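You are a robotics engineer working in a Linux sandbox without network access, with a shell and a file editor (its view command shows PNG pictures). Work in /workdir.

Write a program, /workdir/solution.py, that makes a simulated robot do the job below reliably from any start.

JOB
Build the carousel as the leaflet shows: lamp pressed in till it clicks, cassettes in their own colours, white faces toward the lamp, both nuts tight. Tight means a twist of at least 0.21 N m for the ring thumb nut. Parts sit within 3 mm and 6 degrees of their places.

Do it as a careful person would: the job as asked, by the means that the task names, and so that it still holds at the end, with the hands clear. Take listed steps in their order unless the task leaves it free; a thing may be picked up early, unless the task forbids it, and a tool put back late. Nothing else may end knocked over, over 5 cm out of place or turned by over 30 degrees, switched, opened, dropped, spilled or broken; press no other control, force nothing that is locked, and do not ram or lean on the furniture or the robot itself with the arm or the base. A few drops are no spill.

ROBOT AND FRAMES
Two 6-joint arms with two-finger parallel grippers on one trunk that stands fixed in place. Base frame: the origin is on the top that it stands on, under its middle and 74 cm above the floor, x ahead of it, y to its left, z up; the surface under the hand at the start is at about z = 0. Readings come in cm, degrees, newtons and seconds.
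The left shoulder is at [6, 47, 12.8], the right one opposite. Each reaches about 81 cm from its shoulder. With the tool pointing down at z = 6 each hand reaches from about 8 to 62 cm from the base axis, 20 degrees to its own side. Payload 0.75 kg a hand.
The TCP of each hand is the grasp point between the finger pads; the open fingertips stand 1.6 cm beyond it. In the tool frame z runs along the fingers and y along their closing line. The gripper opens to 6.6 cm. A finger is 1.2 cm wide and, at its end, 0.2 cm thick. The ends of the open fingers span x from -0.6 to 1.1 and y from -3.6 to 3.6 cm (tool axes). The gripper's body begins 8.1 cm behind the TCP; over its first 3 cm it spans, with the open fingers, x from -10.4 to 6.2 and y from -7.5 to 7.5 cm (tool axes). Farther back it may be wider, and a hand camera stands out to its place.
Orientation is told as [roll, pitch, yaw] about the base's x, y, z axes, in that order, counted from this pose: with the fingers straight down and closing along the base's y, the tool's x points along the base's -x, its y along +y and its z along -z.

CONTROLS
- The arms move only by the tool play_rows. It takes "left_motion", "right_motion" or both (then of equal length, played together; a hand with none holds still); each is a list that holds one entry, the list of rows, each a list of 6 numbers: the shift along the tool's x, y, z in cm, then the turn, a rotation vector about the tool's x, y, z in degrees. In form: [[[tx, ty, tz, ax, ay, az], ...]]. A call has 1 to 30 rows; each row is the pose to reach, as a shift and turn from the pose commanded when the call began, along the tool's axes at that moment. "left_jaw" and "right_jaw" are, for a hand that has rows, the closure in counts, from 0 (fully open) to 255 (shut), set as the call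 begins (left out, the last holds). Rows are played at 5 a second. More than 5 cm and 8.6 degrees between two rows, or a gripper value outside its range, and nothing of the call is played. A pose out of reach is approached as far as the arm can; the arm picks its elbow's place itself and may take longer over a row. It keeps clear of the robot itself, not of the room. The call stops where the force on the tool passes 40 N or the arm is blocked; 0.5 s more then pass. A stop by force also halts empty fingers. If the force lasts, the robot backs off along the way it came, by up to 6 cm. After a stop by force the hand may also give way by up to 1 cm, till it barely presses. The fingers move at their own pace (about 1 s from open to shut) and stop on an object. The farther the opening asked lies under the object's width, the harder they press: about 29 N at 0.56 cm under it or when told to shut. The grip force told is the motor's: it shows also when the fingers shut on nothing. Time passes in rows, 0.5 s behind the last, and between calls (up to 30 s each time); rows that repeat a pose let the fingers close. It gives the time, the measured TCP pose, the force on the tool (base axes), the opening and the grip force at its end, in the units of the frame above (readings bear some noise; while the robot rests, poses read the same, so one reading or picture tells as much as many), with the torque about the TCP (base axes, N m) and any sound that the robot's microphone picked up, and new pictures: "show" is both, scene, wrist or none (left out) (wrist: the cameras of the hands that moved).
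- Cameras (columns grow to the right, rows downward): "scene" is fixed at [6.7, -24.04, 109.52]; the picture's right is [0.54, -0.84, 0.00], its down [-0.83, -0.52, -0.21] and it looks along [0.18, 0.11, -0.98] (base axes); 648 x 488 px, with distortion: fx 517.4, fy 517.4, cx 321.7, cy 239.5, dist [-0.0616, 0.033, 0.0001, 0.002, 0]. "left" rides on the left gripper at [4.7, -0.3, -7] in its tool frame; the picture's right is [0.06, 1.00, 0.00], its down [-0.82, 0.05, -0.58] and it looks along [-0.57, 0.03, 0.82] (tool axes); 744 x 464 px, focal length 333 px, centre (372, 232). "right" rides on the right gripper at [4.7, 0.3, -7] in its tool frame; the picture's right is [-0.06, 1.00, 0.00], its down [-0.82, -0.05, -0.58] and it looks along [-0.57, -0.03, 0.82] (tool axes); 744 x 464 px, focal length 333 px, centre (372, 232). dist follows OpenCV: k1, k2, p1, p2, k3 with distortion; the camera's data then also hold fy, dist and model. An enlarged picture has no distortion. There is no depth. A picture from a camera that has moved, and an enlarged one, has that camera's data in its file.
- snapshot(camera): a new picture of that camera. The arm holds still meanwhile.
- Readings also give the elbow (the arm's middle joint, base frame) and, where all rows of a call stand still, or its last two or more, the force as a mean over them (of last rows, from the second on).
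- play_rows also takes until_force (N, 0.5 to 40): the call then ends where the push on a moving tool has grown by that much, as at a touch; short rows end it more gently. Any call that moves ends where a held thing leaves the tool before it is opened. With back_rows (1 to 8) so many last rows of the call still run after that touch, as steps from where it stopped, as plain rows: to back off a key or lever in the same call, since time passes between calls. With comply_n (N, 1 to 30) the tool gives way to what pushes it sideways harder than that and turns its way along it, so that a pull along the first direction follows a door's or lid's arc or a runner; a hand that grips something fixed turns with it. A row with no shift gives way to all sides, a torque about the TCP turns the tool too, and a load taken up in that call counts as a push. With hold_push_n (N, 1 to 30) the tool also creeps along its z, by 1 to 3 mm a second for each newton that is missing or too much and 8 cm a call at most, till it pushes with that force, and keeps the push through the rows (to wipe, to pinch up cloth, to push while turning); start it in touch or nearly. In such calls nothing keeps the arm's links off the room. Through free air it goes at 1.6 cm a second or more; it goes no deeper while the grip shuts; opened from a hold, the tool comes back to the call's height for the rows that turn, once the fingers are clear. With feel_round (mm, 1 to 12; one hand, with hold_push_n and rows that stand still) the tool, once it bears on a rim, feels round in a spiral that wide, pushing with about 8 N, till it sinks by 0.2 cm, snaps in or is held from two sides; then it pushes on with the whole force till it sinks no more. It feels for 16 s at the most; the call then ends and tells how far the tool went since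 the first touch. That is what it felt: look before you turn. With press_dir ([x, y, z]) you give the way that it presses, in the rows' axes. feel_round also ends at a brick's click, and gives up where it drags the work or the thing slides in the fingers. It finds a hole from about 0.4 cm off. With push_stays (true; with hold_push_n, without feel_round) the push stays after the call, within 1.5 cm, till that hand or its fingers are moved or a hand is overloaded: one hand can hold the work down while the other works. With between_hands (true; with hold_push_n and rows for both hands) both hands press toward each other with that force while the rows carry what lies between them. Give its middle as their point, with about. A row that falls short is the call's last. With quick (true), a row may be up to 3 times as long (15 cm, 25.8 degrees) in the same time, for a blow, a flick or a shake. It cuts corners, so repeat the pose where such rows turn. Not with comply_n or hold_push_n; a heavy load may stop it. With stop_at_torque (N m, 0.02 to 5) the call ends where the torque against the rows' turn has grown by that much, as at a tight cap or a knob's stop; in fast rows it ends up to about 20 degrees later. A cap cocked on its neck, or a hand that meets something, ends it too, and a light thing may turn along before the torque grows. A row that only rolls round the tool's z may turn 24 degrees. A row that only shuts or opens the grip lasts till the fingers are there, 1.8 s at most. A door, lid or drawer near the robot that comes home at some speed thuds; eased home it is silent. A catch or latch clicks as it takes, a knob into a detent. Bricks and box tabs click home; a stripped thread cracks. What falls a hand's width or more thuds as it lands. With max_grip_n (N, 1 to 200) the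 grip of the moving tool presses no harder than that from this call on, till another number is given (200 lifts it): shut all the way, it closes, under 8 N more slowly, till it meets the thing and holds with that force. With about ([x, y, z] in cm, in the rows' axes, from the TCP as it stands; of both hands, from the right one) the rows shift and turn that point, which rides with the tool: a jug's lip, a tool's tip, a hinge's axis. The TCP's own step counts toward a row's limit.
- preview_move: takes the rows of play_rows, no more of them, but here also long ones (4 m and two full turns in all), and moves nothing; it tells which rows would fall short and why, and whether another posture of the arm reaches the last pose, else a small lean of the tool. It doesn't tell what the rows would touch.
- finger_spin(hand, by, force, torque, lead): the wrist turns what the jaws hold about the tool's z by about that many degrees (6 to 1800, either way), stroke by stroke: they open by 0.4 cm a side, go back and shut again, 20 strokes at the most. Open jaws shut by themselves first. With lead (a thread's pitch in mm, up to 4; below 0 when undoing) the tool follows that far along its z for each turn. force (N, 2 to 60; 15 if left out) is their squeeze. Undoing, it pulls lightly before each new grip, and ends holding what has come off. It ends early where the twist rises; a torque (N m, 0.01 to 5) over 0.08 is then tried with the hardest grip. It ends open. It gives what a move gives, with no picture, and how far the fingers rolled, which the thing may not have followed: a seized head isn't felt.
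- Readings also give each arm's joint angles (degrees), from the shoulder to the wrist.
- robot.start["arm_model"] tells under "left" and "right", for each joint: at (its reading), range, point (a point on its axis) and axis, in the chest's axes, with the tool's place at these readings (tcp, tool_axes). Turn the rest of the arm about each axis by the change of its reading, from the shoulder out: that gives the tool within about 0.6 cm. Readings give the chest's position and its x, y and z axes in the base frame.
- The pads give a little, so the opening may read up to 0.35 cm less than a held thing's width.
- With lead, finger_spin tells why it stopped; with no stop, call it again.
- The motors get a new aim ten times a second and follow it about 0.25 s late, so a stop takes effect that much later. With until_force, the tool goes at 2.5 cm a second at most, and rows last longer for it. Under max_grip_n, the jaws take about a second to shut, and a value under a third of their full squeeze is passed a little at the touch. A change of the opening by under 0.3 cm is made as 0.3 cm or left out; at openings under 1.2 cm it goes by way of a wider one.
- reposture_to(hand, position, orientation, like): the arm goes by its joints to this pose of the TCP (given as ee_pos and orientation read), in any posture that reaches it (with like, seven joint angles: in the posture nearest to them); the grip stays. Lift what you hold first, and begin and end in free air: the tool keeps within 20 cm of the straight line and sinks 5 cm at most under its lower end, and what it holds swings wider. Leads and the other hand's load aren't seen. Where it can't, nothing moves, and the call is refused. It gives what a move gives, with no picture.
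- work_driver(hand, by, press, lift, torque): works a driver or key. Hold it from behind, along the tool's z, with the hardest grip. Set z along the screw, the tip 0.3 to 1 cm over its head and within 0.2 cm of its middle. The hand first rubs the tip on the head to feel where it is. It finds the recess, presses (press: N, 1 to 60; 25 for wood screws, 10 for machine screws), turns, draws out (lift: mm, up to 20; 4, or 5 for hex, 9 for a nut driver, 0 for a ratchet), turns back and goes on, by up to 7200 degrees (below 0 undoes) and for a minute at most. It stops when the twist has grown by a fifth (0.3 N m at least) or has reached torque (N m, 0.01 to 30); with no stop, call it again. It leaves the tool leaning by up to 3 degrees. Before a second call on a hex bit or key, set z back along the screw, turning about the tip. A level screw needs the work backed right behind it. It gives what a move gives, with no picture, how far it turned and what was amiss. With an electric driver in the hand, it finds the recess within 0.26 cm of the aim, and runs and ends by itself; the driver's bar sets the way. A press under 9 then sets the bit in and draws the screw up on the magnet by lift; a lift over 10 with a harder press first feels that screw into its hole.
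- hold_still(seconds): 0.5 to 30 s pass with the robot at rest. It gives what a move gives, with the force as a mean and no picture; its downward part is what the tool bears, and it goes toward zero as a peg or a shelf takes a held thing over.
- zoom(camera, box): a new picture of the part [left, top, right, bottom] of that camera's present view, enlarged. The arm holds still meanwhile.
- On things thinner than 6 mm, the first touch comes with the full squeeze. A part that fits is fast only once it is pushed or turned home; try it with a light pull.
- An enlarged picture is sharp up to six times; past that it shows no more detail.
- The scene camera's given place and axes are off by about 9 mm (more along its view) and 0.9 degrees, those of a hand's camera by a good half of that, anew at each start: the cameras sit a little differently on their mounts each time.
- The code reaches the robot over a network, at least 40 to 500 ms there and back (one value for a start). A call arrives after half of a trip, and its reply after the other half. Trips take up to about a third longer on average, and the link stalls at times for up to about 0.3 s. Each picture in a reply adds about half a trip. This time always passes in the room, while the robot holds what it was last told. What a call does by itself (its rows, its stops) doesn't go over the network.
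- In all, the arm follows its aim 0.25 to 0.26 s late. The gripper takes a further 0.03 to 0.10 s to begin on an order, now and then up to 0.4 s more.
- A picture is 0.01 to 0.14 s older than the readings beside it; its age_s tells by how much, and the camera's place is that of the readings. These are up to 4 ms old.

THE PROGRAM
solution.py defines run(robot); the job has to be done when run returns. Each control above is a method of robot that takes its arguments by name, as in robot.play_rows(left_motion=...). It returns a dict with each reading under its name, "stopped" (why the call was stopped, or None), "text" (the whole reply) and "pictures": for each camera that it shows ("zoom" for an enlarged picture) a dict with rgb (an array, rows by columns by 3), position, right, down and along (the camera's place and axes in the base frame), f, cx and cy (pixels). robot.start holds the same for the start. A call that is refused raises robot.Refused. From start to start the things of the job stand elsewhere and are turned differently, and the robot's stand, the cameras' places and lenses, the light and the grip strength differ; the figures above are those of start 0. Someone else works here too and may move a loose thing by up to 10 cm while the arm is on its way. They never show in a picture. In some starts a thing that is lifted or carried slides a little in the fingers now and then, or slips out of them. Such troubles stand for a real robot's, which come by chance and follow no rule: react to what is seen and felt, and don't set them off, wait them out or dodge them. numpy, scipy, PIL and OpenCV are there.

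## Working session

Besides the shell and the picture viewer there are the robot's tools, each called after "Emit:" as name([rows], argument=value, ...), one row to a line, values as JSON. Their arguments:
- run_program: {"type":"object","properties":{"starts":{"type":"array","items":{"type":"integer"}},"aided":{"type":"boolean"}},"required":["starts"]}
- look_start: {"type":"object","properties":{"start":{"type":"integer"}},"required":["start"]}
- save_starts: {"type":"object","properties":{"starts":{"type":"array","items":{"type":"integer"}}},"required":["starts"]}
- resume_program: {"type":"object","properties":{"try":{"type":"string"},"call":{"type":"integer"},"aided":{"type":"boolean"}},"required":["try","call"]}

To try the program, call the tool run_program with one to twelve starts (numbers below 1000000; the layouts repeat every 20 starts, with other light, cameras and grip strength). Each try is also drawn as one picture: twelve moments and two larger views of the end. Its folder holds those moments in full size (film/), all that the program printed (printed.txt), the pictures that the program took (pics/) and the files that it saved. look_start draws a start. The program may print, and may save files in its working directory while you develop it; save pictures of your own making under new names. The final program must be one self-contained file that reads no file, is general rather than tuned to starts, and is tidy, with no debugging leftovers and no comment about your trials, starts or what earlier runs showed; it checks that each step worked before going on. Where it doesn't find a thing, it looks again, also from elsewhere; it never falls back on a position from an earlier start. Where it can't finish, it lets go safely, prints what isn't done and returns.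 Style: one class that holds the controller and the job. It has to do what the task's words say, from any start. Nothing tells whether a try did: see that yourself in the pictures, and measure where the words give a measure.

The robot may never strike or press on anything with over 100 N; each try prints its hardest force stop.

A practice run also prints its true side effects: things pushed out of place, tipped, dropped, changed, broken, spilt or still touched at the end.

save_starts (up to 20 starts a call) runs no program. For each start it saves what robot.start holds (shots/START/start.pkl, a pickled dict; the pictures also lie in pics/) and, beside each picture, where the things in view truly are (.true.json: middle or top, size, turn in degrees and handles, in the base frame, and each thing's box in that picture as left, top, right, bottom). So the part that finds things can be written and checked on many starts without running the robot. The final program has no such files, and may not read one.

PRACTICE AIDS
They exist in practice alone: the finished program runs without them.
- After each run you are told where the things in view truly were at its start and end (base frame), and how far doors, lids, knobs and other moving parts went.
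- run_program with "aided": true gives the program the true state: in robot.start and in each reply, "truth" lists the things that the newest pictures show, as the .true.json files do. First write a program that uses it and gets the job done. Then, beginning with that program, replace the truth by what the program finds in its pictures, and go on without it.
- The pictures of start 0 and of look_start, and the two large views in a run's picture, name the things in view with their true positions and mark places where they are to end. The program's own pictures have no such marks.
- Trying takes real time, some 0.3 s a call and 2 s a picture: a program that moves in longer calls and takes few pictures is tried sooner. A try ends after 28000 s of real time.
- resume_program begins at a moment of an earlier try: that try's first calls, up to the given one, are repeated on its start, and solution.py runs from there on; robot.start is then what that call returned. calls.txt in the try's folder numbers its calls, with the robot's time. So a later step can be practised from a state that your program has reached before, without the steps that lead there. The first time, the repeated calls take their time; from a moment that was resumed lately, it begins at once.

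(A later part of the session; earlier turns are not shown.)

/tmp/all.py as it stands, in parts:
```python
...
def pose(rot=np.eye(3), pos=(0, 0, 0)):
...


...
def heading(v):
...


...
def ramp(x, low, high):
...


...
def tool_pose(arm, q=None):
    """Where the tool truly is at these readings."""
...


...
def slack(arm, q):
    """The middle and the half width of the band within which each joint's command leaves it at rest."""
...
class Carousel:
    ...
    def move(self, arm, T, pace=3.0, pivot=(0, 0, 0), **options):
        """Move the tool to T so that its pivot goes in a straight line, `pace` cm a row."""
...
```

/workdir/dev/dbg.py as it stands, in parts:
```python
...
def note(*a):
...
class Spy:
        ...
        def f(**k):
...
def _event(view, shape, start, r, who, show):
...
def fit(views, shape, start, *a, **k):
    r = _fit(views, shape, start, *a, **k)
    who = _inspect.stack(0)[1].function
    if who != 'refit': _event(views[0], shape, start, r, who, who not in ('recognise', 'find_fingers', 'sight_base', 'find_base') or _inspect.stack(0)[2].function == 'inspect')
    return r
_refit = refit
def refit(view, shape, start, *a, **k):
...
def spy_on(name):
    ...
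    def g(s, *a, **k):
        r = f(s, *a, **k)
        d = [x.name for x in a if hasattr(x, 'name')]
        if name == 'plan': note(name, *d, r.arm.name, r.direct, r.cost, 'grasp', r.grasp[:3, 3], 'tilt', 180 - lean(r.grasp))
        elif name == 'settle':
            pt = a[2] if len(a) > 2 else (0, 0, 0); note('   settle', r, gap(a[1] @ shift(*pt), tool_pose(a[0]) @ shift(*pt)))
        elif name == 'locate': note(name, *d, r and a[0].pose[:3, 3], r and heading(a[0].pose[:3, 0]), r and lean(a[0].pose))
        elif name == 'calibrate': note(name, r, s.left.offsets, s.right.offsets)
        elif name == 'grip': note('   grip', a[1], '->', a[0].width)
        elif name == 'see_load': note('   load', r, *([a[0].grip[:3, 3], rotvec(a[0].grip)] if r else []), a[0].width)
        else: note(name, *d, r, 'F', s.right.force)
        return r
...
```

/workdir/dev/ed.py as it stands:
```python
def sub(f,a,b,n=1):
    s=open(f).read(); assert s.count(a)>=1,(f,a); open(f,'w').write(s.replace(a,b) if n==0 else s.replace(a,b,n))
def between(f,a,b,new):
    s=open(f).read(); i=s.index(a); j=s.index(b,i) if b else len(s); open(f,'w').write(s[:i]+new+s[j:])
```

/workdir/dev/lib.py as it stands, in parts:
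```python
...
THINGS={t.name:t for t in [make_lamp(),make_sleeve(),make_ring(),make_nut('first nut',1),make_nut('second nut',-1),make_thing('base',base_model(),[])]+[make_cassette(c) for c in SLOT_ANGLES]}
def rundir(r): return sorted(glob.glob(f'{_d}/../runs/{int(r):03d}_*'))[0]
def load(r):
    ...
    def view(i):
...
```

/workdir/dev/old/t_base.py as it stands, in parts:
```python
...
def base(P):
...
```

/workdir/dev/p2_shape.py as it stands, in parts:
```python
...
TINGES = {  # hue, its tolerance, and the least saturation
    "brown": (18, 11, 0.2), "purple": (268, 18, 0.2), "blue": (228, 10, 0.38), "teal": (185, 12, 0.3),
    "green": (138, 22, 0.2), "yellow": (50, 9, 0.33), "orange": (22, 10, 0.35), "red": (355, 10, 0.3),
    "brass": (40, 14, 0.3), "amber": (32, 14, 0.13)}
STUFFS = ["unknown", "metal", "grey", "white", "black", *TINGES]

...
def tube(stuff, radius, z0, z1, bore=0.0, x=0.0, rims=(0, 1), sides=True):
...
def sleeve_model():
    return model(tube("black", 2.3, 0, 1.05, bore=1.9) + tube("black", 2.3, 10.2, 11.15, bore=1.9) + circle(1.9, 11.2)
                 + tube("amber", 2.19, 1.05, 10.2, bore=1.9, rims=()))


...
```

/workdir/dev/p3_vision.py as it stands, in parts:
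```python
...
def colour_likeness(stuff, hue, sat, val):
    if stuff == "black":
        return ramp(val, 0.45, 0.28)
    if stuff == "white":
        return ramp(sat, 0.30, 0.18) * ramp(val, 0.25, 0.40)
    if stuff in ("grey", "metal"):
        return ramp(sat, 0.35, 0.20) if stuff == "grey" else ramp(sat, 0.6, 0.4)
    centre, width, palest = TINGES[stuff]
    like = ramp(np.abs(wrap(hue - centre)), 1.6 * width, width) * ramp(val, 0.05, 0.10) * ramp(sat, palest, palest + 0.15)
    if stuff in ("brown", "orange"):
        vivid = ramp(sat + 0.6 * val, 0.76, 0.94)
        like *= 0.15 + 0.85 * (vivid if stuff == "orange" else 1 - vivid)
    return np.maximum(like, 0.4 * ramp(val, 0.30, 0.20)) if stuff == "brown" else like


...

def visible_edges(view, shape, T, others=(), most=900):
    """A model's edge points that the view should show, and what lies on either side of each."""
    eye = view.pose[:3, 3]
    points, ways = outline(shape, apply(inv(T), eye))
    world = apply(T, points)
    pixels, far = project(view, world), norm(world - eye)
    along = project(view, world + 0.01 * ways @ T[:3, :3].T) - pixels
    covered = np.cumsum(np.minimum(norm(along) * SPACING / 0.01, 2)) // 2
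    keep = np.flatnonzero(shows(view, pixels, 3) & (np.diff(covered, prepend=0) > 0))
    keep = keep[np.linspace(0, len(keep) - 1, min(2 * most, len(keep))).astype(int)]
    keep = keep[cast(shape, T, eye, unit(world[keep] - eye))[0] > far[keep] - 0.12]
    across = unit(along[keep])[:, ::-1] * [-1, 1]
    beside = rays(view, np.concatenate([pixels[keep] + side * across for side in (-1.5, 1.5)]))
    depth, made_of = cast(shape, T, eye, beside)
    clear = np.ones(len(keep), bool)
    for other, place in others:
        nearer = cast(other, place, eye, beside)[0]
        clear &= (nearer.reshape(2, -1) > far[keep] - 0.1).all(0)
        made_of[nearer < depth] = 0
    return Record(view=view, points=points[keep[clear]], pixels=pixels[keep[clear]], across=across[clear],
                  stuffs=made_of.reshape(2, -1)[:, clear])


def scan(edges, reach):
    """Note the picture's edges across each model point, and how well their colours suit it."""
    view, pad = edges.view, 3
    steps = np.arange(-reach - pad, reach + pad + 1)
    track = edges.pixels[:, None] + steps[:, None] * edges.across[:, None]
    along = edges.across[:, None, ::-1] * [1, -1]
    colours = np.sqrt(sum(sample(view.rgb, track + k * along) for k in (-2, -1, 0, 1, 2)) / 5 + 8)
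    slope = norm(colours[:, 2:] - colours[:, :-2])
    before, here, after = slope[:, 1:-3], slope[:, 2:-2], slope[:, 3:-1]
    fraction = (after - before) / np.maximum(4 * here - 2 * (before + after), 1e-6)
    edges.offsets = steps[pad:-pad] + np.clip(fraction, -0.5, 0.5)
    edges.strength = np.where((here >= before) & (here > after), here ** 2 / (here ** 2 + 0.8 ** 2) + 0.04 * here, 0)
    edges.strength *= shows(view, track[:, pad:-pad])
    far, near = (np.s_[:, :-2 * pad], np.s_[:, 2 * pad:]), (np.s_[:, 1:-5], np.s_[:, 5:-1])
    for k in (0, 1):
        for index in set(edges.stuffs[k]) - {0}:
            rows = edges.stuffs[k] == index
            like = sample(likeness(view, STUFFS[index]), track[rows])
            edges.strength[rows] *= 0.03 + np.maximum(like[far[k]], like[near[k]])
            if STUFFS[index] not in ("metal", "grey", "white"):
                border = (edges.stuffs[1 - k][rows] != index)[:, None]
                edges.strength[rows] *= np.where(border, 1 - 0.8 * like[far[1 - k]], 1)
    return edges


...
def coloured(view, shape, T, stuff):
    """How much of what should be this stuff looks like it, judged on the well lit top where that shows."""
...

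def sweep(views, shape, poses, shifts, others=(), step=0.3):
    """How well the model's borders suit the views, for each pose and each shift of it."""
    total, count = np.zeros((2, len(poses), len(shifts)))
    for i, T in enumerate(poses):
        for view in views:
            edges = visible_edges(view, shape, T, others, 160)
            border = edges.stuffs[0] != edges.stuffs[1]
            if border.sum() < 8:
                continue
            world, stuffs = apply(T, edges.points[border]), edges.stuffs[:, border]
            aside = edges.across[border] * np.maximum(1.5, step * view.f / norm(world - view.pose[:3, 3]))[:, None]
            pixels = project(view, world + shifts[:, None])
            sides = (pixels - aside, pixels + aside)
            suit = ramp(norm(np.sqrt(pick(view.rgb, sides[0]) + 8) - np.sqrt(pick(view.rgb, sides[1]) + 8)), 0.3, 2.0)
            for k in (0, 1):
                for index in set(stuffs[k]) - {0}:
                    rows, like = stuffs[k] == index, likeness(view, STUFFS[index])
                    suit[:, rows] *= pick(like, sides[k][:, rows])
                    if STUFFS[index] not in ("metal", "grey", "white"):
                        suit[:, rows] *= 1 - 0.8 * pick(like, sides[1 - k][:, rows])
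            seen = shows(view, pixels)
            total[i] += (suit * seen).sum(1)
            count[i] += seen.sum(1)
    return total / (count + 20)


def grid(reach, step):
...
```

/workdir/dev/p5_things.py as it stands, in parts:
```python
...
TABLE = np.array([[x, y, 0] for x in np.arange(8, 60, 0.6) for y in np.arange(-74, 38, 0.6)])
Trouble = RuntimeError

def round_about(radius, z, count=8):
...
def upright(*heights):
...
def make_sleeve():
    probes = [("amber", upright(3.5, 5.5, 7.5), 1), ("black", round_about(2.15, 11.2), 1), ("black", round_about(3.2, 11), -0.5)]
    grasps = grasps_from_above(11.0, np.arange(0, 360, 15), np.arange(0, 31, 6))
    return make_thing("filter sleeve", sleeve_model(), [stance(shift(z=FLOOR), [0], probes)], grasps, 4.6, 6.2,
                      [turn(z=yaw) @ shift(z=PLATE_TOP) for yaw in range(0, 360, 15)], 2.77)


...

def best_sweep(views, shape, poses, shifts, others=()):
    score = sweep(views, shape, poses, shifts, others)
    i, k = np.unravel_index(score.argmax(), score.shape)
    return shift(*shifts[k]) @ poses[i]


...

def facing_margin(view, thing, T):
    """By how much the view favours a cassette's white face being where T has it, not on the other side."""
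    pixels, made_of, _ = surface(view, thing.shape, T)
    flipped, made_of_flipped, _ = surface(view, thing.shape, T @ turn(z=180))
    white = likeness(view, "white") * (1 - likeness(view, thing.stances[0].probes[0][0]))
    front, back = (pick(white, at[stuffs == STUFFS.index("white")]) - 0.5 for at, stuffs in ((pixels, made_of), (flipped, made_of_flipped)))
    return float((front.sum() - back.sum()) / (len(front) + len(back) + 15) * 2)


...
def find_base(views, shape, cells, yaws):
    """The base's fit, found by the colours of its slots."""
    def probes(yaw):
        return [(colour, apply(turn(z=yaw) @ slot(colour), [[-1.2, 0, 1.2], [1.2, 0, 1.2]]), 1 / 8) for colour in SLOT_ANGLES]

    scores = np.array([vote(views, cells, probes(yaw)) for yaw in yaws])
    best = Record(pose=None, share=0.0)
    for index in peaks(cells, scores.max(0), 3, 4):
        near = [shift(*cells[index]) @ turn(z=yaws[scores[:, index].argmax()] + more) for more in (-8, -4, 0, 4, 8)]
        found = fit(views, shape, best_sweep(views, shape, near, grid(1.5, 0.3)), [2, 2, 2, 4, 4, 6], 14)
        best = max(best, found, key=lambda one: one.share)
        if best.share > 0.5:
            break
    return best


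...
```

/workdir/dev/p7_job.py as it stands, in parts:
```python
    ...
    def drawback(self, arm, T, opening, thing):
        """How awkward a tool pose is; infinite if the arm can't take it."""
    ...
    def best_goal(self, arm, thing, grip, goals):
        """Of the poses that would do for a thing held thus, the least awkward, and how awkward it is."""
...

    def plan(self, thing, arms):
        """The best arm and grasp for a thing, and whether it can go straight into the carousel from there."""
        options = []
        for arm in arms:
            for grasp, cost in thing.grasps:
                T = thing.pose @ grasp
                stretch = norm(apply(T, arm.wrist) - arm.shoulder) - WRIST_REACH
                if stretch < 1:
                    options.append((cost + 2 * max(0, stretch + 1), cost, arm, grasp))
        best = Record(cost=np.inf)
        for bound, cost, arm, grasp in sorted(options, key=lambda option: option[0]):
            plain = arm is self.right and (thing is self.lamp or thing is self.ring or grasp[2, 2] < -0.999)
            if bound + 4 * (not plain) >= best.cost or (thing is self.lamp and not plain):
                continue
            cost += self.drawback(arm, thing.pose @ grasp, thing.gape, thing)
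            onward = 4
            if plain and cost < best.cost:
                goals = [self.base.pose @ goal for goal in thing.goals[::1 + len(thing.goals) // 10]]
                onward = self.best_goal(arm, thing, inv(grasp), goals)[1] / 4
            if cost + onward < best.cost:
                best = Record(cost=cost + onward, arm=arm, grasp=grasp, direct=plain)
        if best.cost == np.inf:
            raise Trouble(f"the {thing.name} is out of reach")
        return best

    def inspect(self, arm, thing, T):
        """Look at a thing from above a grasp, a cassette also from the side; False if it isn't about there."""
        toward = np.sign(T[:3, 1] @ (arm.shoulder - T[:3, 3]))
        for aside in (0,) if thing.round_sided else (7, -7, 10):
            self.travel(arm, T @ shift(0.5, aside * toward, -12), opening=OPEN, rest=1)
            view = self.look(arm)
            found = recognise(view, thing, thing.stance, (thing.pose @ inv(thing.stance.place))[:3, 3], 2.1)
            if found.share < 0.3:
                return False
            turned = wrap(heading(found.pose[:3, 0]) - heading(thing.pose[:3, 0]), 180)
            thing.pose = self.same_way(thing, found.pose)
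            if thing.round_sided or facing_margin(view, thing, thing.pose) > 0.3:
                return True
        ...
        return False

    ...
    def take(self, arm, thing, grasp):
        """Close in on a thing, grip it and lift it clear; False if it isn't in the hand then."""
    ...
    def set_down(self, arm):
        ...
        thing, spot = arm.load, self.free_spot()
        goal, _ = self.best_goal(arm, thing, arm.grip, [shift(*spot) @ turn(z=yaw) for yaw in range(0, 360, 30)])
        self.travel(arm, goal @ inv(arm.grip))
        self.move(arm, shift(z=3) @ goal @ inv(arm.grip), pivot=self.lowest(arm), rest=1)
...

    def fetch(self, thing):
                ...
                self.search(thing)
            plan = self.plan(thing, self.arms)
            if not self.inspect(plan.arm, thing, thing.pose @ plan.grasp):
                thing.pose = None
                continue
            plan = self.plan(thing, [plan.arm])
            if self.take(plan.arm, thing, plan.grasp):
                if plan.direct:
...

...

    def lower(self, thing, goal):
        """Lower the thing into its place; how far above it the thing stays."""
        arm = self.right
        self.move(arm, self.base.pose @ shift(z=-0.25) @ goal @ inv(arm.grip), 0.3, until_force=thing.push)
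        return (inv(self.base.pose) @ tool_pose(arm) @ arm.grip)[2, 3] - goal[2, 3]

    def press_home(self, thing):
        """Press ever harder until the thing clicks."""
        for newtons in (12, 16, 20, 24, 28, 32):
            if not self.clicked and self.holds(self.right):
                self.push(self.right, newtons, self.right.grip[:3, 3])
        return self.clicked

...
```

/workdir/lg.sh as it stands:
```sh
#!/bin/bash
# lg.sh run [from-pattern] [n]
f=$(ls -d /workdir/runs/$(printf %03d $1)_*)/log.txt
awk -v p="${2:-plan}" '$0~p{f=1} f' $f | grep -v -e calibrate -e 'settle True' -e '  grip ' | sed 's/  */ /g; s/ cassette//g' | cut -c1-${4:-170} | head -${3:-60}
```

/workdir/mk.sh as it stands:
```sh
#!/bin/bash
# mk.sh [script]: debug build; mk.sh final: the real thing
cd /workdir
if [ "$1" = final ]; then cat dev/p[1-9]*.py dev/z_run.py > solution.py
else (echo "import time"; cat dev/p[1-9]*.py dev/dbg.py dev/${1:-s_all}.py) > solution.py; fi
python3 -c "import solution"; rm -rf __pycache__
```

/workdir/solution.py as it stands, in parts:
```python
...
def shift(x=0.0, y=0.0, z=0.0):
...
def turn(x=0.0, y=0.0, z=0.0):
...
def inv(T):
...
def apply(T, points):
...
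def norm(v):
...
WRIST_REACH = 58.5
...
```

```bash
cd /workdir/dev && python3 - <<'E'
from ed import *
between('p7_job.py','    def plan','    def inspect','''    def plan(self, thing, place, arms):
        """The best arm and grasp for a thing at a place, and whether it can go straight into the carousel from there."""
        options = []
        for arm in arms:
            for grasp, cost in thing.grasps:
                stretch = norm(apply(place @ grasp, arm.wrist) - arm.shoulder) - WRIST_REACH
                if stretch < 1:
                    options.append((cost + 2 * max(0, stretch + 1), cost, arm, grasp))
        best = Record(cost=np.inf, arm=None, grasp=None, direct=False)
        goals = [self.base.pose @ goal for goal in thing.goals[::1 + len(thing.goals) // 10]]
        for bound, cost, arm, grasp in sorted(options, key=lambda option: option[0]):
            plain = arm is self.right and (thing is self.lamp or thing is self.ring or grasp[2, 2] < -0.999)
            if bound + DETOUR * (not plain) >= best.cost - 0.1 or (thing is self.lamp and not plain):
                continue
            cost += self.drawback(arm, place @ grasp, thing.gape, thing)
            onward = self.best_goal(arm, thing, inv(grasp), goals)[1] / 4 if plain and cost < best.cost else np.inf
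            direct = onward < (20 if thing is self.lamp else DETOUR + 2)
            cost += onward if direct or thing is self.lamp else DETOUR + 2 * plain
            if cost < best.cost:
                best = Record(cost=cost, arm=arm, grasp=grasp, direct=direct)
        return best

''')
sub('p7_job.py','''        goal, _ = self.best_goal(arm, thing, arm.grip, [shift(*spot) @ turn(z=yaw) for yaw in range(0, 360, 30)])
''','''        goal = min((shift(*spot) @ turn(z=yaw) for yaw in range(0, 360, 30)),
                   key=lambda place: self.drawback(arm, place @ inv(arm.grip), thing.gape, thing)
                   + (0 if thing.round_sided else self.plan(thing, place, [self.right]).cost))
''')
sub('p7_job.py','''            plan = self.plan(thing, self.arms)
''','''            plan = self.plan(thing, thing.pose, self.arms)
            if plan.arm is None:
                raise Trouble(f"the {thing.name} is out of reach")
''')
sub('p7_job.py','''            plan = self.plan(thing, [plan.arm])
            if self.take(''','''            plan = self.plan(thing, thing.pose, [plan.arm])
            if plan.arm is not None and self.take(''')
sub('p5_things.py','Trouble = RuntimeError','DETOUR = 4.0  # the drawback of setting a thing down on the way\nTrouble = RuntimeError')
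sub('dbg.py',"if name == 'plan': note(","if name == 'plan':\n            if r.arm and _inspect.stack(0)[1].function == 'fetch': note(")
E
cat > ../rs.sh <<'E'
#!/bin/bash
# rs.sh run call [script]: build for resuming
cd /workdir; ./mk.sh $3; echo "RESUME = '$(ls -d /workdir/runs/$(printf %03d $1)_*)/ck_$2.pkl'" >> solution.py
E
chmod +x ../rs.sh; cd ..; ls runs/016_start0; ./rs.sh 16 153; tail -1 solution.py
```

```text
calls.txt
ck_121.pkl
ck_153.pkl
ck_46.pkl
ck_71.pkl
dbg.pkl
film
film.png
log.txt
pics
printed.txt
solution.py
trace.pkl
RESUME = '/workdir/runs/016_start0/ck_153.pkl'
```

Emit:
resume_program(try="runs/016_start0", call=153)

```text
start 0: the program ran to its end; ended at 781 s after 377 calls; force stops 0; side effects: none; picture: runs/017_start0/film.png
truly, at the start (base frame, cm): carousel base middle [28.3, -21.0, 7.2], turned 76.0 degrees; red strip cassette middle [30.0, 11.0, 5.5], turned 65.0 degrees; orange strip cassette middle [44.8, -51.0, 5.5], turned -90.0 degrees; yellow strip cassette middle [37.0, 10.0, 5.5], turned -54.0 degrees; green strip cassette middle [44.8, -39.0, 5.5], turned -90.0 degrees; teal strip cassette middle [48.3, -42.0, 5.5], turned 88.0 degrees; blue strip cassette middle [24.8, 16.3, 5.5], turned 7.0 degrees; purple strip cassette middle [44.8, -45.0, 5.5], turned -90.0 degrees; brown strip cassette middle [30.3, 15.8, 5.5], turned 98.0 degrees; filter sleeve middle [37.6, 0.5, 6.1], turned 157.0 degrees; carousel top ring middle [30.5, -54.4, 2.4], turned 143.0 degrees; arc lamp middle [43.5, 0.0, 5.7], turned -90.0 degrees; ring thumb nut middle [45.3, 13.8, 1.4], turned 65.0 degrees; ring thumb nut middle [22.2, 9.2, 1.4], turned 16.0 degrees; lamp tray middle [35.0, 6.0, 1.1], turned -90.0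 degrees; teal test t-shirt middle [50.0, 35.6, 2.8], its own corners (two of the hem, then the upper outer ends) [[56.3, 33.8, 0.2], [53.4, 42.5, 0.2], [50.4, 45.2, 0.1], [54.4, 27.4, 0.1]], the middle of its top edge [40.0, 37.7, 0.2], 20% lying open
truly, at the end (base frame, cm): carousel base middle [28.3, -21.0, 7.2], turned 76.0 degrees; red strip cassette middle [31.2, -28.1, 7.0], turned -158.0 degrees; orange strip cassette middle [34.7, -25.0, 7.0], turned -122.0 degrees; yellow strip cassette middle [35.8, -20.5, 7.0], turned -86.0 degrees; green strip cassette middle [34.1, -16.1, 7.0], turned -50.0 degrees; teal strip cassette middle [25.5, -14.0, 7.0], turned 22.0 degrees; blue strip cassette middle [21.8, -17.0, 7.0], turned 58.0 degrees; purple strip cassette middle [20.7, -21.5, 7.0], turned 94.0 degrees; brown strip cassette middle [22.5, -25.9, 7.0], turned 130.0 degrees; filter sleeve middle [37.6, 0.5, 6.1], turned 157.0 degrees; carousel top ring middle [30.5, -54.4, 2.4], turned 143.0 degrees; arc lamp middle [28.3, -21.0, 7.2], turned -59.0 degrees; ring thumb nut middle [22.2, 9.2, 1.4], turned 16.0 degrees; lamp tray middle [35.0, 6.0, 1.1], turned -90.0 degrees; ring tray middle [35.0, -48.0, 1.1], turned -90.0 degrees; light carousel leaflet middle [62.0, -21.0, 13.3], turned -90.0 degrees
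RuntimeError: the filter sleeve could not be picked up
```

```bash
cd /workdir && grep -e ' push ' -e heard -e ' lower ' -e search -e real -e Error -e finger_spin runs/017_start0/log.txt | cut -c1-500
```

```text
 198  297.9 lower blue cassette -0.04 F [ 0.5 -1.3  9.7]
 223  330.2 lower teal cassette 1.08 F [-1.6 -3.4 -5.6]
 233  342.7 lower teal cassette -0.03 F [ 0.9  1.7 10.2]
 259  375.8 lower green cassette -0.04 F [1.7 0.2 5.2]
 306  444.2 lower yellow cassette -0.07 F [-3.2 -4.3 -3.9]
 328  476.0 search orange cassette None F [5.7 0.5 5.1]
 346  501.3 lower orange cassette -0.02 F [-2.2 -2.1  0. ]
 391  566.8 lower red cassette -0.04 F [-1.6 -0.6 -1.1]
 414  600.7 search filter sleeve None F [6.3 0.5 4.3]
 433  629.9 search filter sleeve None F [6.4 0.6 5.1]
 452  659.5 search filter sleeve None F [5.8 1.1 4.7]
 471  688.9 search filter sleeve None F [6.6 0.3 4.4]
 490  718.2 search filter sleeve None F [6.4 1.5 4.7]
 509  747.7 search filter sleeve None F [5.  0.1 5. ]
 528  777.0 search filter sleeve None F [5.7 0.8 4.9]
RuntimeError: the filter sleeve could not be picked up
 530  780.8 real 349.79
```

```bash
cd /workdir && ./lg.sh 17 'plan teal' 24; echo ...; ./lg.sh 17 'plan orange' 8;  echo ...; ./lg.sh 17 'plan filter' 8; ls runs/017_start0/*.pkl | xargs -n1 basename | tr '\n' ' '
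```

```text
 200 300.2 plan teal right True 0.45 grasp [0. 0. 9.2] tilt 0.00
 203 304.4 fit recognise v7 teal 0.84 [-0.06 -0.14 0.16 -0.07 -0.02 -2.98]
 203 304.4 inspect right teal True F [-9.1 0.4 -5.9]
 203 304.4 plan teal right True 0.45 grasp [0. 0. 9.2] tilt 0.00
 206 307.0 fit take v8 teal 0.87 [-0.02 -0.05 0.03 -0.13 -0.02 0.16]
 210 312.4 take right teal True F [-0.9 0.5 -7.3]
 213 317.9 fit see_load v9 teal 0.87 [-0.02 -0.04 -0. -0.37 -0.16 0.04]
 213 317.9 load True [ 0.09 -0.04 9. ] [ 0.13 -179.96 -0.76] 1.09
 213 317.9 fit see_base v9 base 0.78 [ 0.01 -0.05 -0.04 -0.09 -0.43 0.21]
 216 321.2 fit see_base v10 base 0.77 [ 0.01 0.04 0.04 0.11 0.24 -0.22]
 216 321.2 fit bring_over v10 teal 0.81 [-0.01 0. 0. 0. 0.01 -0. ]
 222 327.8 bring_over teal True F [-1.3 -0.4 -6. ]
 223 330.2 < play_rows stopped in row 6 (right hand): FORCE; 
 223 330.2 lower teal 1.08 F [-1.6 -3.4 -5.6]
 226 333.1 fit see_load v11 teal 0.88 [-0.01 0.03 -0.01 0.22 0.07 0.14]
 226 333.1 load True [ 0.08 -0.01 9.01] [ -0.09 -179.97 -0.4 ] 1.09
 226 333.1 fit see_base v11 base 0.77 [ 0.03 -0.04 -0.01 -0.09 -0.25 0.19]
 229 336.4 fit see_base v12 base 0.78 [-0.03 0.03 0. 0.12 0.17 -0.12]
 229 336.4 fit bring_over v12 teal 0.77 [-0.01 0. 0.01 0. 0.01 -0.01]
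 232 339.9 bring_over teal True F [ 4.4 8.3 -1.8]
 233 342.7 lower teal -0.03 F [ 0.9 1.7 10.2]
 235 345.0 insert teal None F [-0.5 -0.1 -6. ]
 235 345.0 CHECKPOINT
 235 345.0 plan green right True 0.49 grasp [0. 0. 9.2] tilt 0.00
...
 308 446.5 plan orange right True 0.50 grasp [0. 0. 9.2] tilt 0.00
 311 450.0 fit recognise v24 orange 0.44 [-0.29 -0.12 -0.12 0.29 0.13 -5.85]
 311 450.0 fit recognise v24 orange 0.30 [ 0.03 0.04 -0.12 0.14 0.06 -0.07]
 311 450.0 inspect right orange False F [ 9.7 -0.9 2.9]
 328 476.0 locate orange [ 44.31 -51.32 0.46] -90.51 0.02
 328 476.0 search orange None F [5.7 0.5 5.1]
 328 476.0 plan orange right True 0.50 grasp [0. 0. 9.2] tilt 0.00
 330 480.1 fit recognise v32 orange 0.51 [-0.25 -0.18 0.19 -0.08 -0.08 -0.59]
...
 393 569.1 plan filter sleeve left False 4.85 grasp [ 0. 0. 11.] tilt 6.00
 397 575.0 fit recognise v43 filter sleeve 0.47 [ 0.1 -0.24 -0.29 0.67 0.42 -0. ]
 397 575.0 inspect left filter sleeve False F [ 1.3 1.4 -3.5]
 414 600.7 locate filter sleeve [38.19 0.22 -0.24] 0.00 0.08
 414 600.7 search filter sleeve None F [6.3 0.5 4.3]
 414 600.7 plan filter sleeve left False 4.92 grasp [ 0. 0. 11.] tilt 6.00
 416 604.4 fit recognise v51 filter sleeve 0.48 [-0. 0.11 -0.23 1.23 1.01 0. ]
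 416 604.4 inspect left filter sleeve False F [6.3 0.6 4.2]
ck_153.pkl ck_200.pkl ck_235.pkl ck_261.pkl ck_308.pkl ck_348.pkl ck_393.pkl dbg.pkl trace.pkl 
```

```bash
cd /workdir && rm -f v/a.jpg && CROP=200,0,560,220 python3 dev/show.py 17 2 2 24 43
```

```text
(no output)
```

View /workdir/v/a.jpg

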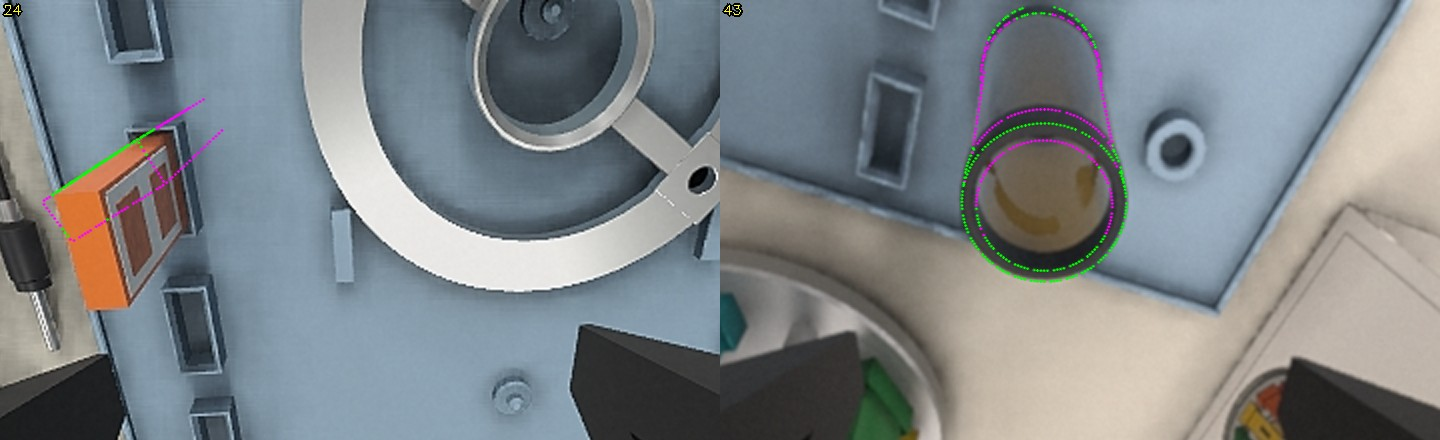

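```bash
cd /workdir/dev && python3 - <<'E'
from ed import *
sub('p2_shape.py','STUFFS = ["unknown", "metal", "grey", "white", "black", *TINGES]','PLAIN = ["unknown", "metal", "grey", "white", "glass"]\nSTUFFS = [*PLAIN, "black", *TINGES]')
sub('p2_shape.py','tube("amber", 2.19','tube("glass", 2.19')
sub('p3_vision.py','STUFFS[index] not in ("metal", "grey", "white")','index >= len(PLAIN)',0)
sub('p3_vision.py','''    if stuff == "white":''','''    if stuff == "glass":
        return ramp(val, 0.15, 0.3)
    if stuff == "white":''')
sub('p3_vision.py','others=(), most=900):','others=(), most=900, aside=1.5):')
sub('p3_vision.py','for side in (-1.5, 1.5)]','for side in (-aside, aside)]')
sub('p3_vision.py','''            edges = visible_edges(view, shape, T, others, 160)
''','''            aside = max(1.5, 0.25 * view.f / norm(apply(T, shape.middle) - view.pose[:3, 3]))
            edges = visible_edges(view, shape, T, (), 120, aside)
''')
sub('p3_vision.py','''            aside = edges.across[border] * np.maximum(1.5, step * view.f / norm(world - view.pose[:3, 3]))[:, None]
''','')
sub('p3_vision.py','sides = (pixels - aside, pixels + aside)','sides = [pixels + side * edges.across[border] for side in (-aside, aside)]')
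sub('p3_vision.py','def sweep(views, shape, poses, shifts, others=(), step=0.3):','def sweep(views, shape, poses, shifts):')
between('p5_things.py','def best_sweep','def facing_margin','''def best_sweeps(views, shape, poses, shifts, count):
    """The most promising poses, each at its best shift."""
    score = sweep(views, shape, poses, shifts)
    return [shift(*shifts[score[i].argmax()]) @ poses[i] for i in np.argsort(-score.max(1))[:count]]


def recognise(view, thing, how, spot, reach, guesses=()):
    """Fit a thing, resting in that stance, within `reach` cm of a spot on the bench."""
    poses = [shift(*spot[:2]) @ turn(z=yaw) @ how.place for yaw in how.yaws]
    best = Record(share=-1.0)
    for start in [*guesses, *best_sweeps([view], thing.shape, poses, grid(reach, 0.3), 4)]:
        pixels = 0.45 * view.f / norm(apply(start, thing.shape.middle) - view.pose[:3, 3])
        found = fit([view], thing.shape, start, how.spread, pixels, about=shift(*spot[:2]))
        if not thing.round_sided and facing_margin(view, thing, found.pose) < 0:
            found = fit([view], thing.shape, found.pose @ turn(z=180), how.spread, 3, about=shift(*spot[:2]))
        found.stance = how
        if how.probes[0][0] in TINGES:
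            found.share *= float(ramp(coloured(view, thing.shape, found.pose, how.probes[0][0]), *thing.vividness))
        best = max(best, found, key=lambda one: one.share)
        if best.share > 0.75:
            break
    return best


''')
sub('p5_things.py','best_sweep(views, shape, near, grid(1.5, 0.3))','best_sweeps(views, shape, near, grid(1.5, 0.3), 1)[0]')
sub('p5_things.py','''[("amber", upright(3.5, 5.5, 7.5), 1), ("black", round_about(2.15, 11.2), 1), ("black", round_about(3.2, 11), -0.5)]''',
'''[("black", round_about(2.15, 11.2), 1), ("amber", upright(3.5, 5.5, 7.5), 0.8), ("black", round_about(3.2, 11), -0.7)]''')
sub('p7_job.py','[:3, 3], 2.1)','[:3, 3], 2.1, [thing.pose])')
between('p7_job.py','    def lower','    def press_home','''    def lower(self, thing, goal):
        """Lower the thing into its place, on past mere friction; how far above the place it stays."""
        arm = self.right
        for _ in range(3):
            reached = self.move(arm, self.base.pose @ shift(z=-0.25) @ goal @ inv(arm.grip), 0.3, until_force=thing.push)
            height = (inv(self.base.pose) @ tool_pose(arm) @ arm.grip)[2, 3]
            if reached or height < goal[2, 3] + 0.15 or abs(height - thing.entry) < 0.25:
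                break
        return height - goal[2, 3]

''')
sub('dbg.py'," or _inspect.stack(0)[2].function == 'inspect')",")")
sub('dbg.py',"_refit = refit","""_recognise = recognise
def recognise(view, thing, how, spot, reach, guesses=()):
    r = _recognise(view, thing, how, spot, reach, guesses)
    if len(guesses): _event(view, thing.shape, guesses[0], r, 'inspect', True)
    return r
_refit = refit""")
E
python3 t4.py 16; python3 -c "
from lib import *
R=load(17)
for i,n,p in ((24,'orange cassette',[44.3,-51.3,0]),(32,'orange cassette',[44.3,-51.3,0]),(43,'filter sleeve',[38,.3,0]),(51,'filter sleeve',[38,.3,0])):
  v=R.view(i);t=THINGS[n];t0=time.time();f=recognise(v,t,t.stances[0],np.array(p),2.1);print(f.share,f.pose[:3,3],heading(f.pose[:3,0]),time.time()-t0)
"; cd ..; ./rs.sh 17 393
```

```text
lamp             0.64 [ 0.17 -0.02 -0.13] 90 0.5s
filter sleeve    0.78 [ 0.23  0.17 -0.21] -157 0.3s
top ring         0.80 [-0.51 -0.23 -0.01] -1 1.0s
first nut        0.46 [0.27 0.24 0.16] -3 0.7s
brown cassette   0.84 [ 0.23  0.07 -0.12] 177 1.2s
purple cassette  0.82 [-0.23 -0.32 -0.24] -1 0.4s
blue cassette    0.84 [ 0.04  0.26 -0.25] -3 0.5s
teal cassette    0.60 [-0.27 -0.37 -0.11] -0 0.6s
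green cassette   0.81 [-0.24 -0.28 -0.18] -2 0.5s
yellow cassette  0.83 [ 0.12 -0.09  0.07] -1 0.5s
orange cassette  0.71 [-0.41 -0.31 -0.06] -1 0.6s
red cassette     0.78 [ 0.19  0.09 -0.09] -1 0.6s
0.5867327990060462 [ 44.34 -51.24   0.48] -90.57008337216797 0.23128223419189453
0.5929233813188849 [ 44.33 -51.23   0.48] -90.44579056936325 0.21987104415893555
0.691483405367725 [37.69  0.52  0.3 ] 3.80560809674682e-05 0.042222023010253906
0.6900029281117205 [37.59  0.67  0.32] 0.00206530827266999 0.03972482681274414
```

Emit:
resume_program(try="runs/017_start0", call=393)

```text
start 0: the program ran to its end; ended at 706 s after 110 calls; force stops 0; side effects: lf ring is still touched; picture: runs/018_start0/film.png
truly, at the start (base frame, cm): carousel base middle [28.3, -21.0, 7.2], turned 76.0 degrees; red strip cassette middle [30.0, 11.0, 5.5], turned 65.0 degrees; orange strip cassette middle [44.8, -51.0, 5.5], turned -90.0 degrees; yellow strip cassette middle [37.0, 10.0, 5.5], turned -54.0 degrees; green strip cassette middle [44.8, -39.0, 5.5], turned -90.0 degrees; teal strip cassette middle [48.3, -42.0, 5.5], turned 88.0 degrees; blue strip cassette middle [24.8, 16.3, 5.5], turned 7.0 degrees; purple strip cassette middle [44.8, -45.0, 5.5], turned -90.0 degrees; brown strip cassette middle [30.3, 15.8, 5.5], turned 98.0 degrees; filter sleeve middle [37.6, 0.5, 6.1], turned 157.0 degrees; carousel top ring middle [30.5, -54.4, 2.4], turned 143.0 degrees; arc lamp middle [43.5, 0.0, 5.7], turned -90.0 degrees; ring thumb nut middle [45.3, 13.8, 1.4], turned 65.0 degrees; ring thumb nut middle [22.2, 9.2, 1.4], turned 16.0 degrees; lamp tray middle [35.0, 6.0, 1.1], turned -90.0 degrees; teal test t-shirt middle [50.0, 35.6, 2.8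], its own corners (two of the hem, then the upper outer ends) [[56.3, 33.8, 0.2], [53.4, 42.5, 0.2], [50.4, 45.2, 0.1], [54.4, 27.4, 0.1]], the middle of its top edge [40.0, 37.7, 0.2], 20% lying open
truly, at the end (base frame, cm): carousel base middle [28.3, -21.0, 7.2], turned 76.0 degrees; red strip cassette middle [31.2, -28.1, 7.0], turned -158.0 degrees; orange strip cassette middle [34.7, -25.0, 7.0], turned -122.0 degrees; yellow strip cassette middle [35.8, -20.5, 7.0], turned -86.0 degrees; green strip cassette middle [34.1, -16.1, 7.0], turned -50.0 degrees; teal strip cassette middle [25.5, -14.0, 7.0], turned 22.0 degrees; blue strip cassette middle [21.8, -17.0, 7.0], turned 58.0 degrees; purple strip cassette middle [20.7, -21.5, 7.0], turned 94.0 degrees; brown strip cassette middle [22.5, -25.9, 7.0], turned 130.0 degrees; filter sleeve middle [28.2, -20.9, 7.6], turned 127.0 degrees; carousel top ring middle [28.3, -20.8, 15.6], turned -103.0 degrees; arc lamp middle [28.3, -21.0, 7.2], turned -59.0 degrees; ring thumb nut middle [45.3, 13.8, 1.4], turned 65.0 degrees; ring thumb nut middle [22.2, 9.2, 1.4], turned 16.0 degrees; lamp tray middle [35.0, 6.0, 1.1], turned -90.0 degrees; ring tray middle [35.0, -48.0, 1.1], turned -90.0 degrees
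RuntimeError: the top ring would not go in
```

```bash
cd /workdir && ./lg.sh 18 'take right filter' 42 | grep -v -e 'fit bring' -e 'plan '
```

```text
 425 613.8 take right filter sleeve True F [ 0.2 -1.3 -7.4]
 428 618.1 fit see_load v5 filter sleeve 0.72 [-0.05 0. -0.01 -0.09 0.19 -0.01]
 428 618.1 load True [ 0.18 0.06 10.93] [ 109.27 -142.48 -0.2 ] 4.48
 428 618.1 fit see_base v5 base 0.79 [ 0. -0.04 0.09 -0.36 0.18 0.06]
 431 621.7 fit see_base v6 base 0.65 [-0.03 0.08 -0.09 0.19 -0.12 -0.18]
 432 623.3 bring_over filter sleeve True F [1.6 1.2 3.9]
 433 624.9 lower filter sleeve -0.09 F [-0.1 2.6 11.5]
 435 627.1 insert filter sleeve None F [-0.2 0.8 -5.7]
 435 627.1 CHECKPOINT
 438 630.9 fit inspect v7 top ring 0.83 [-0.01 0.03 0.03 -0.02 0.15 0.38]
 438 630.9 inspect right top ring True F [ 8.9 -0.6 1.4]
 441 634.0 fit take v8 top ring 0.79 [ 0.01 0.02 -0.03 -0.17 -0.08 -0.12]
 445 639.9 take right top ring True F [ -0.1 -0.2 -11.2]
 448 646.0 fit see_load v9 top ring 0.78 [-0.01 0.02 -0.02 0.06 0.07 -0.01]
 448 646.0 load True [-0.13 0.01 2.24] [177.05 30.95 0.29] 5.63
 448 646.0 fit see_base v9 base 0.66 [-0.01 -0.01 0.11 -0.07 0.05 0.14]
 451 648.9 fit see_base v10 base 0.65 [ 0.02 0. 0. -0.34 -0.06 -0.02]
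 458 656.6 settle False [-0.04 -0.05 -0.07 -0.17 0.04 -0.06]
 458 656.6 bring_over top ring True F [ 1.4 0.4 -6.9]
 459 658.7 < play_rows stopped in row 5 (right hand): FORCE; 
 459 658.7 lower top ring 2.05 F [-4.2 -6.7 -6. ]
 462 661.0 fit see_load v11 top ring 0.77 [-0. -0.01 0.01 0.12 0.25 0.38]
 462 661.0 load True [-0.13 0.02 2.23] [176.89 30.32 0.45] 5.63
 462 661.0 fit see_base v11 base 0.64 [-0.04 0. 0.01 0.01 0.12 -0.1 ]
 465 663.9 fit see_base v12 base 0.65 [ 0.03 -0.02 -0.02 0.01 -0.19 0.01]
 467 666.5 bring_over top ring True F [ 7.1 7.9 -0.8]
 468 668.4 < play_rows stopped in row 5 (right hand): FORCE; 
 468 668.4 lower top ring 2.03 F [1.4 1.4 1.2]
 471 670.7 fit see_load v13 top ring 0.77 [ 0. 0. 0.01 0.11 -0.02 0.18]
 471 670.7 load True [-0.13 0.02 2.22] [176.96 30.05 0.62] 5.63
 471 670.7 fit see_base v13 base 0.68 [-0.01 0. 0.03 0.12 0.1 -0.02]
 474 673.5 fit see_base v14 base 0.66 [ 0.03 -0.01 -0.06 -0.25 -0.03 0.09]
 477 677.1 bring_over top ring True F [ 7. 8.1 -0.1]
 478 679.0 < play_rows stopped in row 5 (right hand): FORCE; 
 478 679.0 lower top ring 2.06 F [0.3 1.5 0.1]
 481 681.4 fit see_load v15 top ring 0.76 [-0. 0.01 0.01 0.62 0.07 0.3 ]
```

```bash
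cd /workdir && rm -f v/a.jpg && CROP=100,0,650,330 python3 dev/show.py 18 2 1.5 10 10r
```

```text
(no output)
```

View /workdir/v/a.jpg

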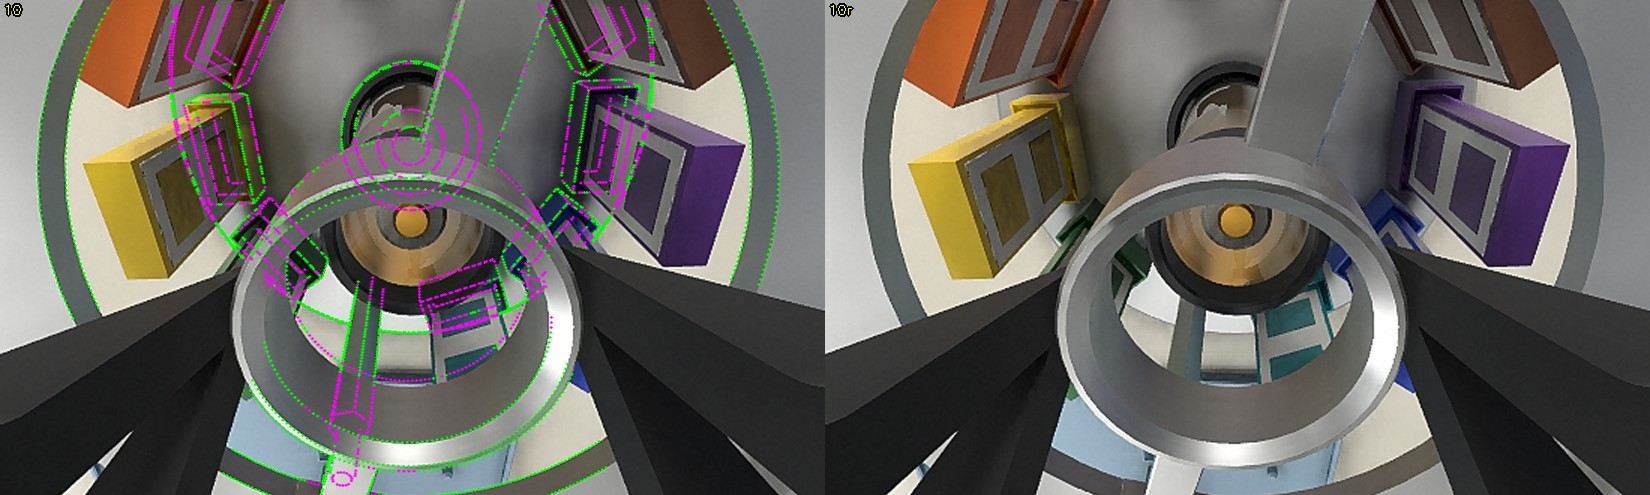

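```bash
cd /workdir/dev && cat > t7.py <<'E'
# t7.py run c0 c1 : load pose in base frame per call
from lib import *
R=load(sys.argv[1]);TR,A=pickle.load(open(rundir(sys.argv[1])+'/trace.pkl','rb'));a=A[1]
for c,n,ok,aim,q,F,Tq in TR:
    if n=='right' and int(sys.argv[2])<=c<=int(sys.argv[3]):
        ev=[e for e in R.events if R.calls[e[0]]<=c]
        B=[e for e in ev if e[2]=='see_base'][-1][4];e=[e for e in ev if e[2]=='see_load'][-1];G=inv(R.view(e[0]).tool)@e[4]
        P=inv(B)@tool_pose(a,q)@G;print(c,int(ok),P[:3,3],'yaw %.2f'%heading(P[:3,0]),'up',P[:2,2]*57.3,'e',aim-q)
E
python3 t7.py 18 451 469; python3 t7.py 18 503 503;python3 t7.py 18 431 433
```

```text
452 1 [ 0.23 -0.14 14.92] yaw -179.73 up [-0.22  0.09] e [ 0.19 -0.34  0.57 -0.18 -0.46  0.46]
453 1 [ 0.11 -0.02 14.64] yaw -179.84 up [0.01 0.07] e [ 0.   -2.06 -0.03 -0.09 -0.13  0.2 ]
454 1 [ 0.01  0.12 14.72] yaw 179.66 up [-0.15  0.  ] e [-0.29 -1.67 -0.36  0.11  0.43 -0.34]
455 1 [-0.19  0.09 14.67] yaw 179.86 up [ 0.19 -0.09] e [-0.14  0.13 -1.02 -0.17  0.18 -0.28]
456 1 [-0.19  0.06 14.58] yaw -179.82 up [ 0.67 -0.33] e [-0.09 -0.3  -0.7  -0.18 -0.25  0.09]
457 1 [-0.11 -0.03 14.68] yaw -179.83 up [ 0.4  -0.12] e [ 0.23 -1.99 -0.58 -0.09 -0.63  0.38]
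458 1 [ 0.06 -0.02 14.82] yaw -179.94 up [-0.17  0.  ] e [ 0.18 -1.81 -0.52  0.1  -0.31  0.26]
459 0 [ 0.21  0.   14.25] yaw 179.72 up [-0.51  0.09] e [ 0.   -0.96 -0.35  0.   -0.06  0.  ]
460 1 [ 0.11  0.09 15.51] yaw 179.72 up [ 0.38 -0.35] e [-0.07 -2.43 -0.63 -0.02 -0.19 -0.04]
461 1 [-0.79  2.74 16.05] yaw -179.78 up [-0.11 -0.1 ] e [ 0.21 -2.09  0.46 -0.31 -0.42  0.45]
463 1 [-0.26  0.23 15.34] yaw 179.87 up [ 0.39 -0.04] e [-0.39  0.2  -1.36 -0.04 -0.25 -0.53]
464 1 [ 0.06 -0.04 15.48] yaw 179.88 up [ 0.03 -0.28] e [ 0.03 -0.34 -0.46 -0.07  0.16 -0.05]
466 1 [ 0.15 -0.22 14.93] yaw 179.83 up [-0.27  0.27] e [ 0.27 -1.94  0.41 -0.04 -0.34  0.08]
467 1 [ 0.02  0.03 14.67] yaw -179.80 up [-0.21  0.1 ] e [ 0.08 -1.71 -0.38  0.17  0.1   0.  ]
468 0 [ 0.16  0.1  14.23] yaw -179.52 up [-0.53  0.08] e [ 0.   -0.95 -0.35  0.   -0.06  0.  ]
469 1 [-0.09  0.21 15.34] yaw -179.62 up [ 0.53 -0.52] e [ 0.05 -2.37 -1.01 -0.1  -0.08  0.  ]
503 0 [ 0.06  0.   14.25] yaw -179.58 up [-0.08  0.28] e [ 0.   -0.97 -0.35  0.   -0.05  0.  ]
432 1 [-0.01 -0.03  3.  ] yaw -105.21 up [0.05 0.22] e [-0.01 -0.11 -0.26  0.06 -0.07 -0.29]
433 1 [0.08 0.04 1.91] yaw -105.16 up [-0.02 -0.08] e [-0.16 -0.08  0.25  0.04 -0.66 -0.32]
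```

```bash
cd /workdir/dev && cat > t8.py <<'E'
from lib import *
rows=[]
for r in sys.argv[1:]:
  TR,A=pickle.load(open(rundir(r)+'/trace.pkl','rb'))
  for a in A:
    S=[t for t in TR if t[1]==a.name];last=np.zeros(6)
    for p,t in zip(S,S[1:]):
        d=t[4]-p[4];m,h=slack(a,t[4]);da=t[3]-p[3];side=np.sign(t[3]-t[4]-m)
        moved=np.abs(d)>0.12
        if t[2] and p[2] and np.abs(d).max()<12:
            for j in range(6):
                if moved[j] and side[j]==np.sign(d[j]): rows.append((a.name=='right',j,last[j]==-side[j],side[j],(t[3]-t[4]-m)[j]*side[j]-h[j],h[j],abs(d[j])))
        last=np.where(moved,np.sign(d),last) if t[2] else np.zeros(6)
X=np.array(rows,float)
for arm in (1,0):
  for j in range(6):
    s=''
    for rev in (0,1):
      for big in (0,1):
        k=(X[:,0]==arm)&(X[:,1]==j)&(X[:,2]==rev)&((X[:,6]>1)==big);s+=' | %s %s n%3d %.2f+-%.2f'%('rev' if rev else 'con','big' if big else 'sml',k.sum(),X[k,4].mean(),X[k,4].std()) if k.any() else ''
    print(arm,j,'h %.2f'%X[(X[:,0]==arm)&(X[:,1]==j),5].mean(),s)
E
python3 t8.py 13 16 17 18
```

```text
Traceback (most recent call last):
  File "/workdir/dev/t8.py", line 4, in <module>
    TR,A=pickle.load(open(rundir(r)+'/trace.pkl','rb'))
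                     ~~~~^^^^^^^^^^^^^^^^^^^^^^^^^^^^^
FileNotFoundError: [Errno 2] No such file or directory: '/workdir/dev/../runs/013_start0/trace.pkl'
```

```bash
cd /workdir/dev && python3 t8.py 15 16 17 18
```

```text
1 0 h 0.14  | con sml n 12 -0.04+-0.07 | con big n 11 0.05+-0.12 | rev sml n 31 -0.02+-0.08 | rev big n 15 0.16+-0.12
1 1 h 0.92  | con sml n 51 -0.07+-0.22 | con big n 47 0.07+-0.24 | rev sml n 32 -0.09+-0.18 | rev big n 28 0.09+-0.17
1 2 h 0.28  | con sml n 37 0.03+-0.35 | con big n 62 0.09+-0.25 | rev sml n 14 0.26+-0.30 | rev big n 41 0.46+-0.27
1 3 h 0.17  | con sml n 20 -0.05+-0.11 | rev sml n 54 -0.03+-0.10 | rev big n  3 0.13+-0.13
1 4 h 0.27  | con sml n 28 0.04+-0.53 | con big n 67 0.05+-0.16 | rev sml n 32 -0.02+-0.19 | rev big n 27 0.16+-0.24
1 5 h 0.14  | con sml n 14 -0.05+-0.15 | con big n 13 0.12+-0.16 | rev sml n 39 0.01+-0.12 | rev big n 14 0.22+-0.18
0 0 h 0.14  | con sml n 13 -0.06+-0.08 | con big n  5 0.14+-0.18 | rev sml n 16 0.06+-0.09 | rev big n 10 0.14+-0.12
0 1 h 1.03  | con sml n 39 0.07+-0.41 | con big n 44 -0.04+-0.22 | rev sml n 21 0.06+-0.19 | rev big n 17 0.00+-0.15
0 2 h 0.28  | con sml n 11 -0.14+-0.14 | con big n 52 0.10+-0.22 | rev sml n  3 0.12+-0.09 | rev big n 26 0.44+-0.28
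0 3 h 0.17  | con sml n 17 -0.03+-0.11 | rev sml n 27 -0.01+-0.09
0 4 h 0.27  | con sml n  1 -0.27+-0.00 | con big n 49 0.07+-0.20 | rev sml n  8 -0.10+-0.13 | rev big n 23 0.10+-0.24
0 5 h 0.14  | con sml n  9 0.01+-0.11 | con big n  4 0.01+-0.14 | rev sml n 25 0.03+-0.12 | rev big n 11 0.12+-0.18
```

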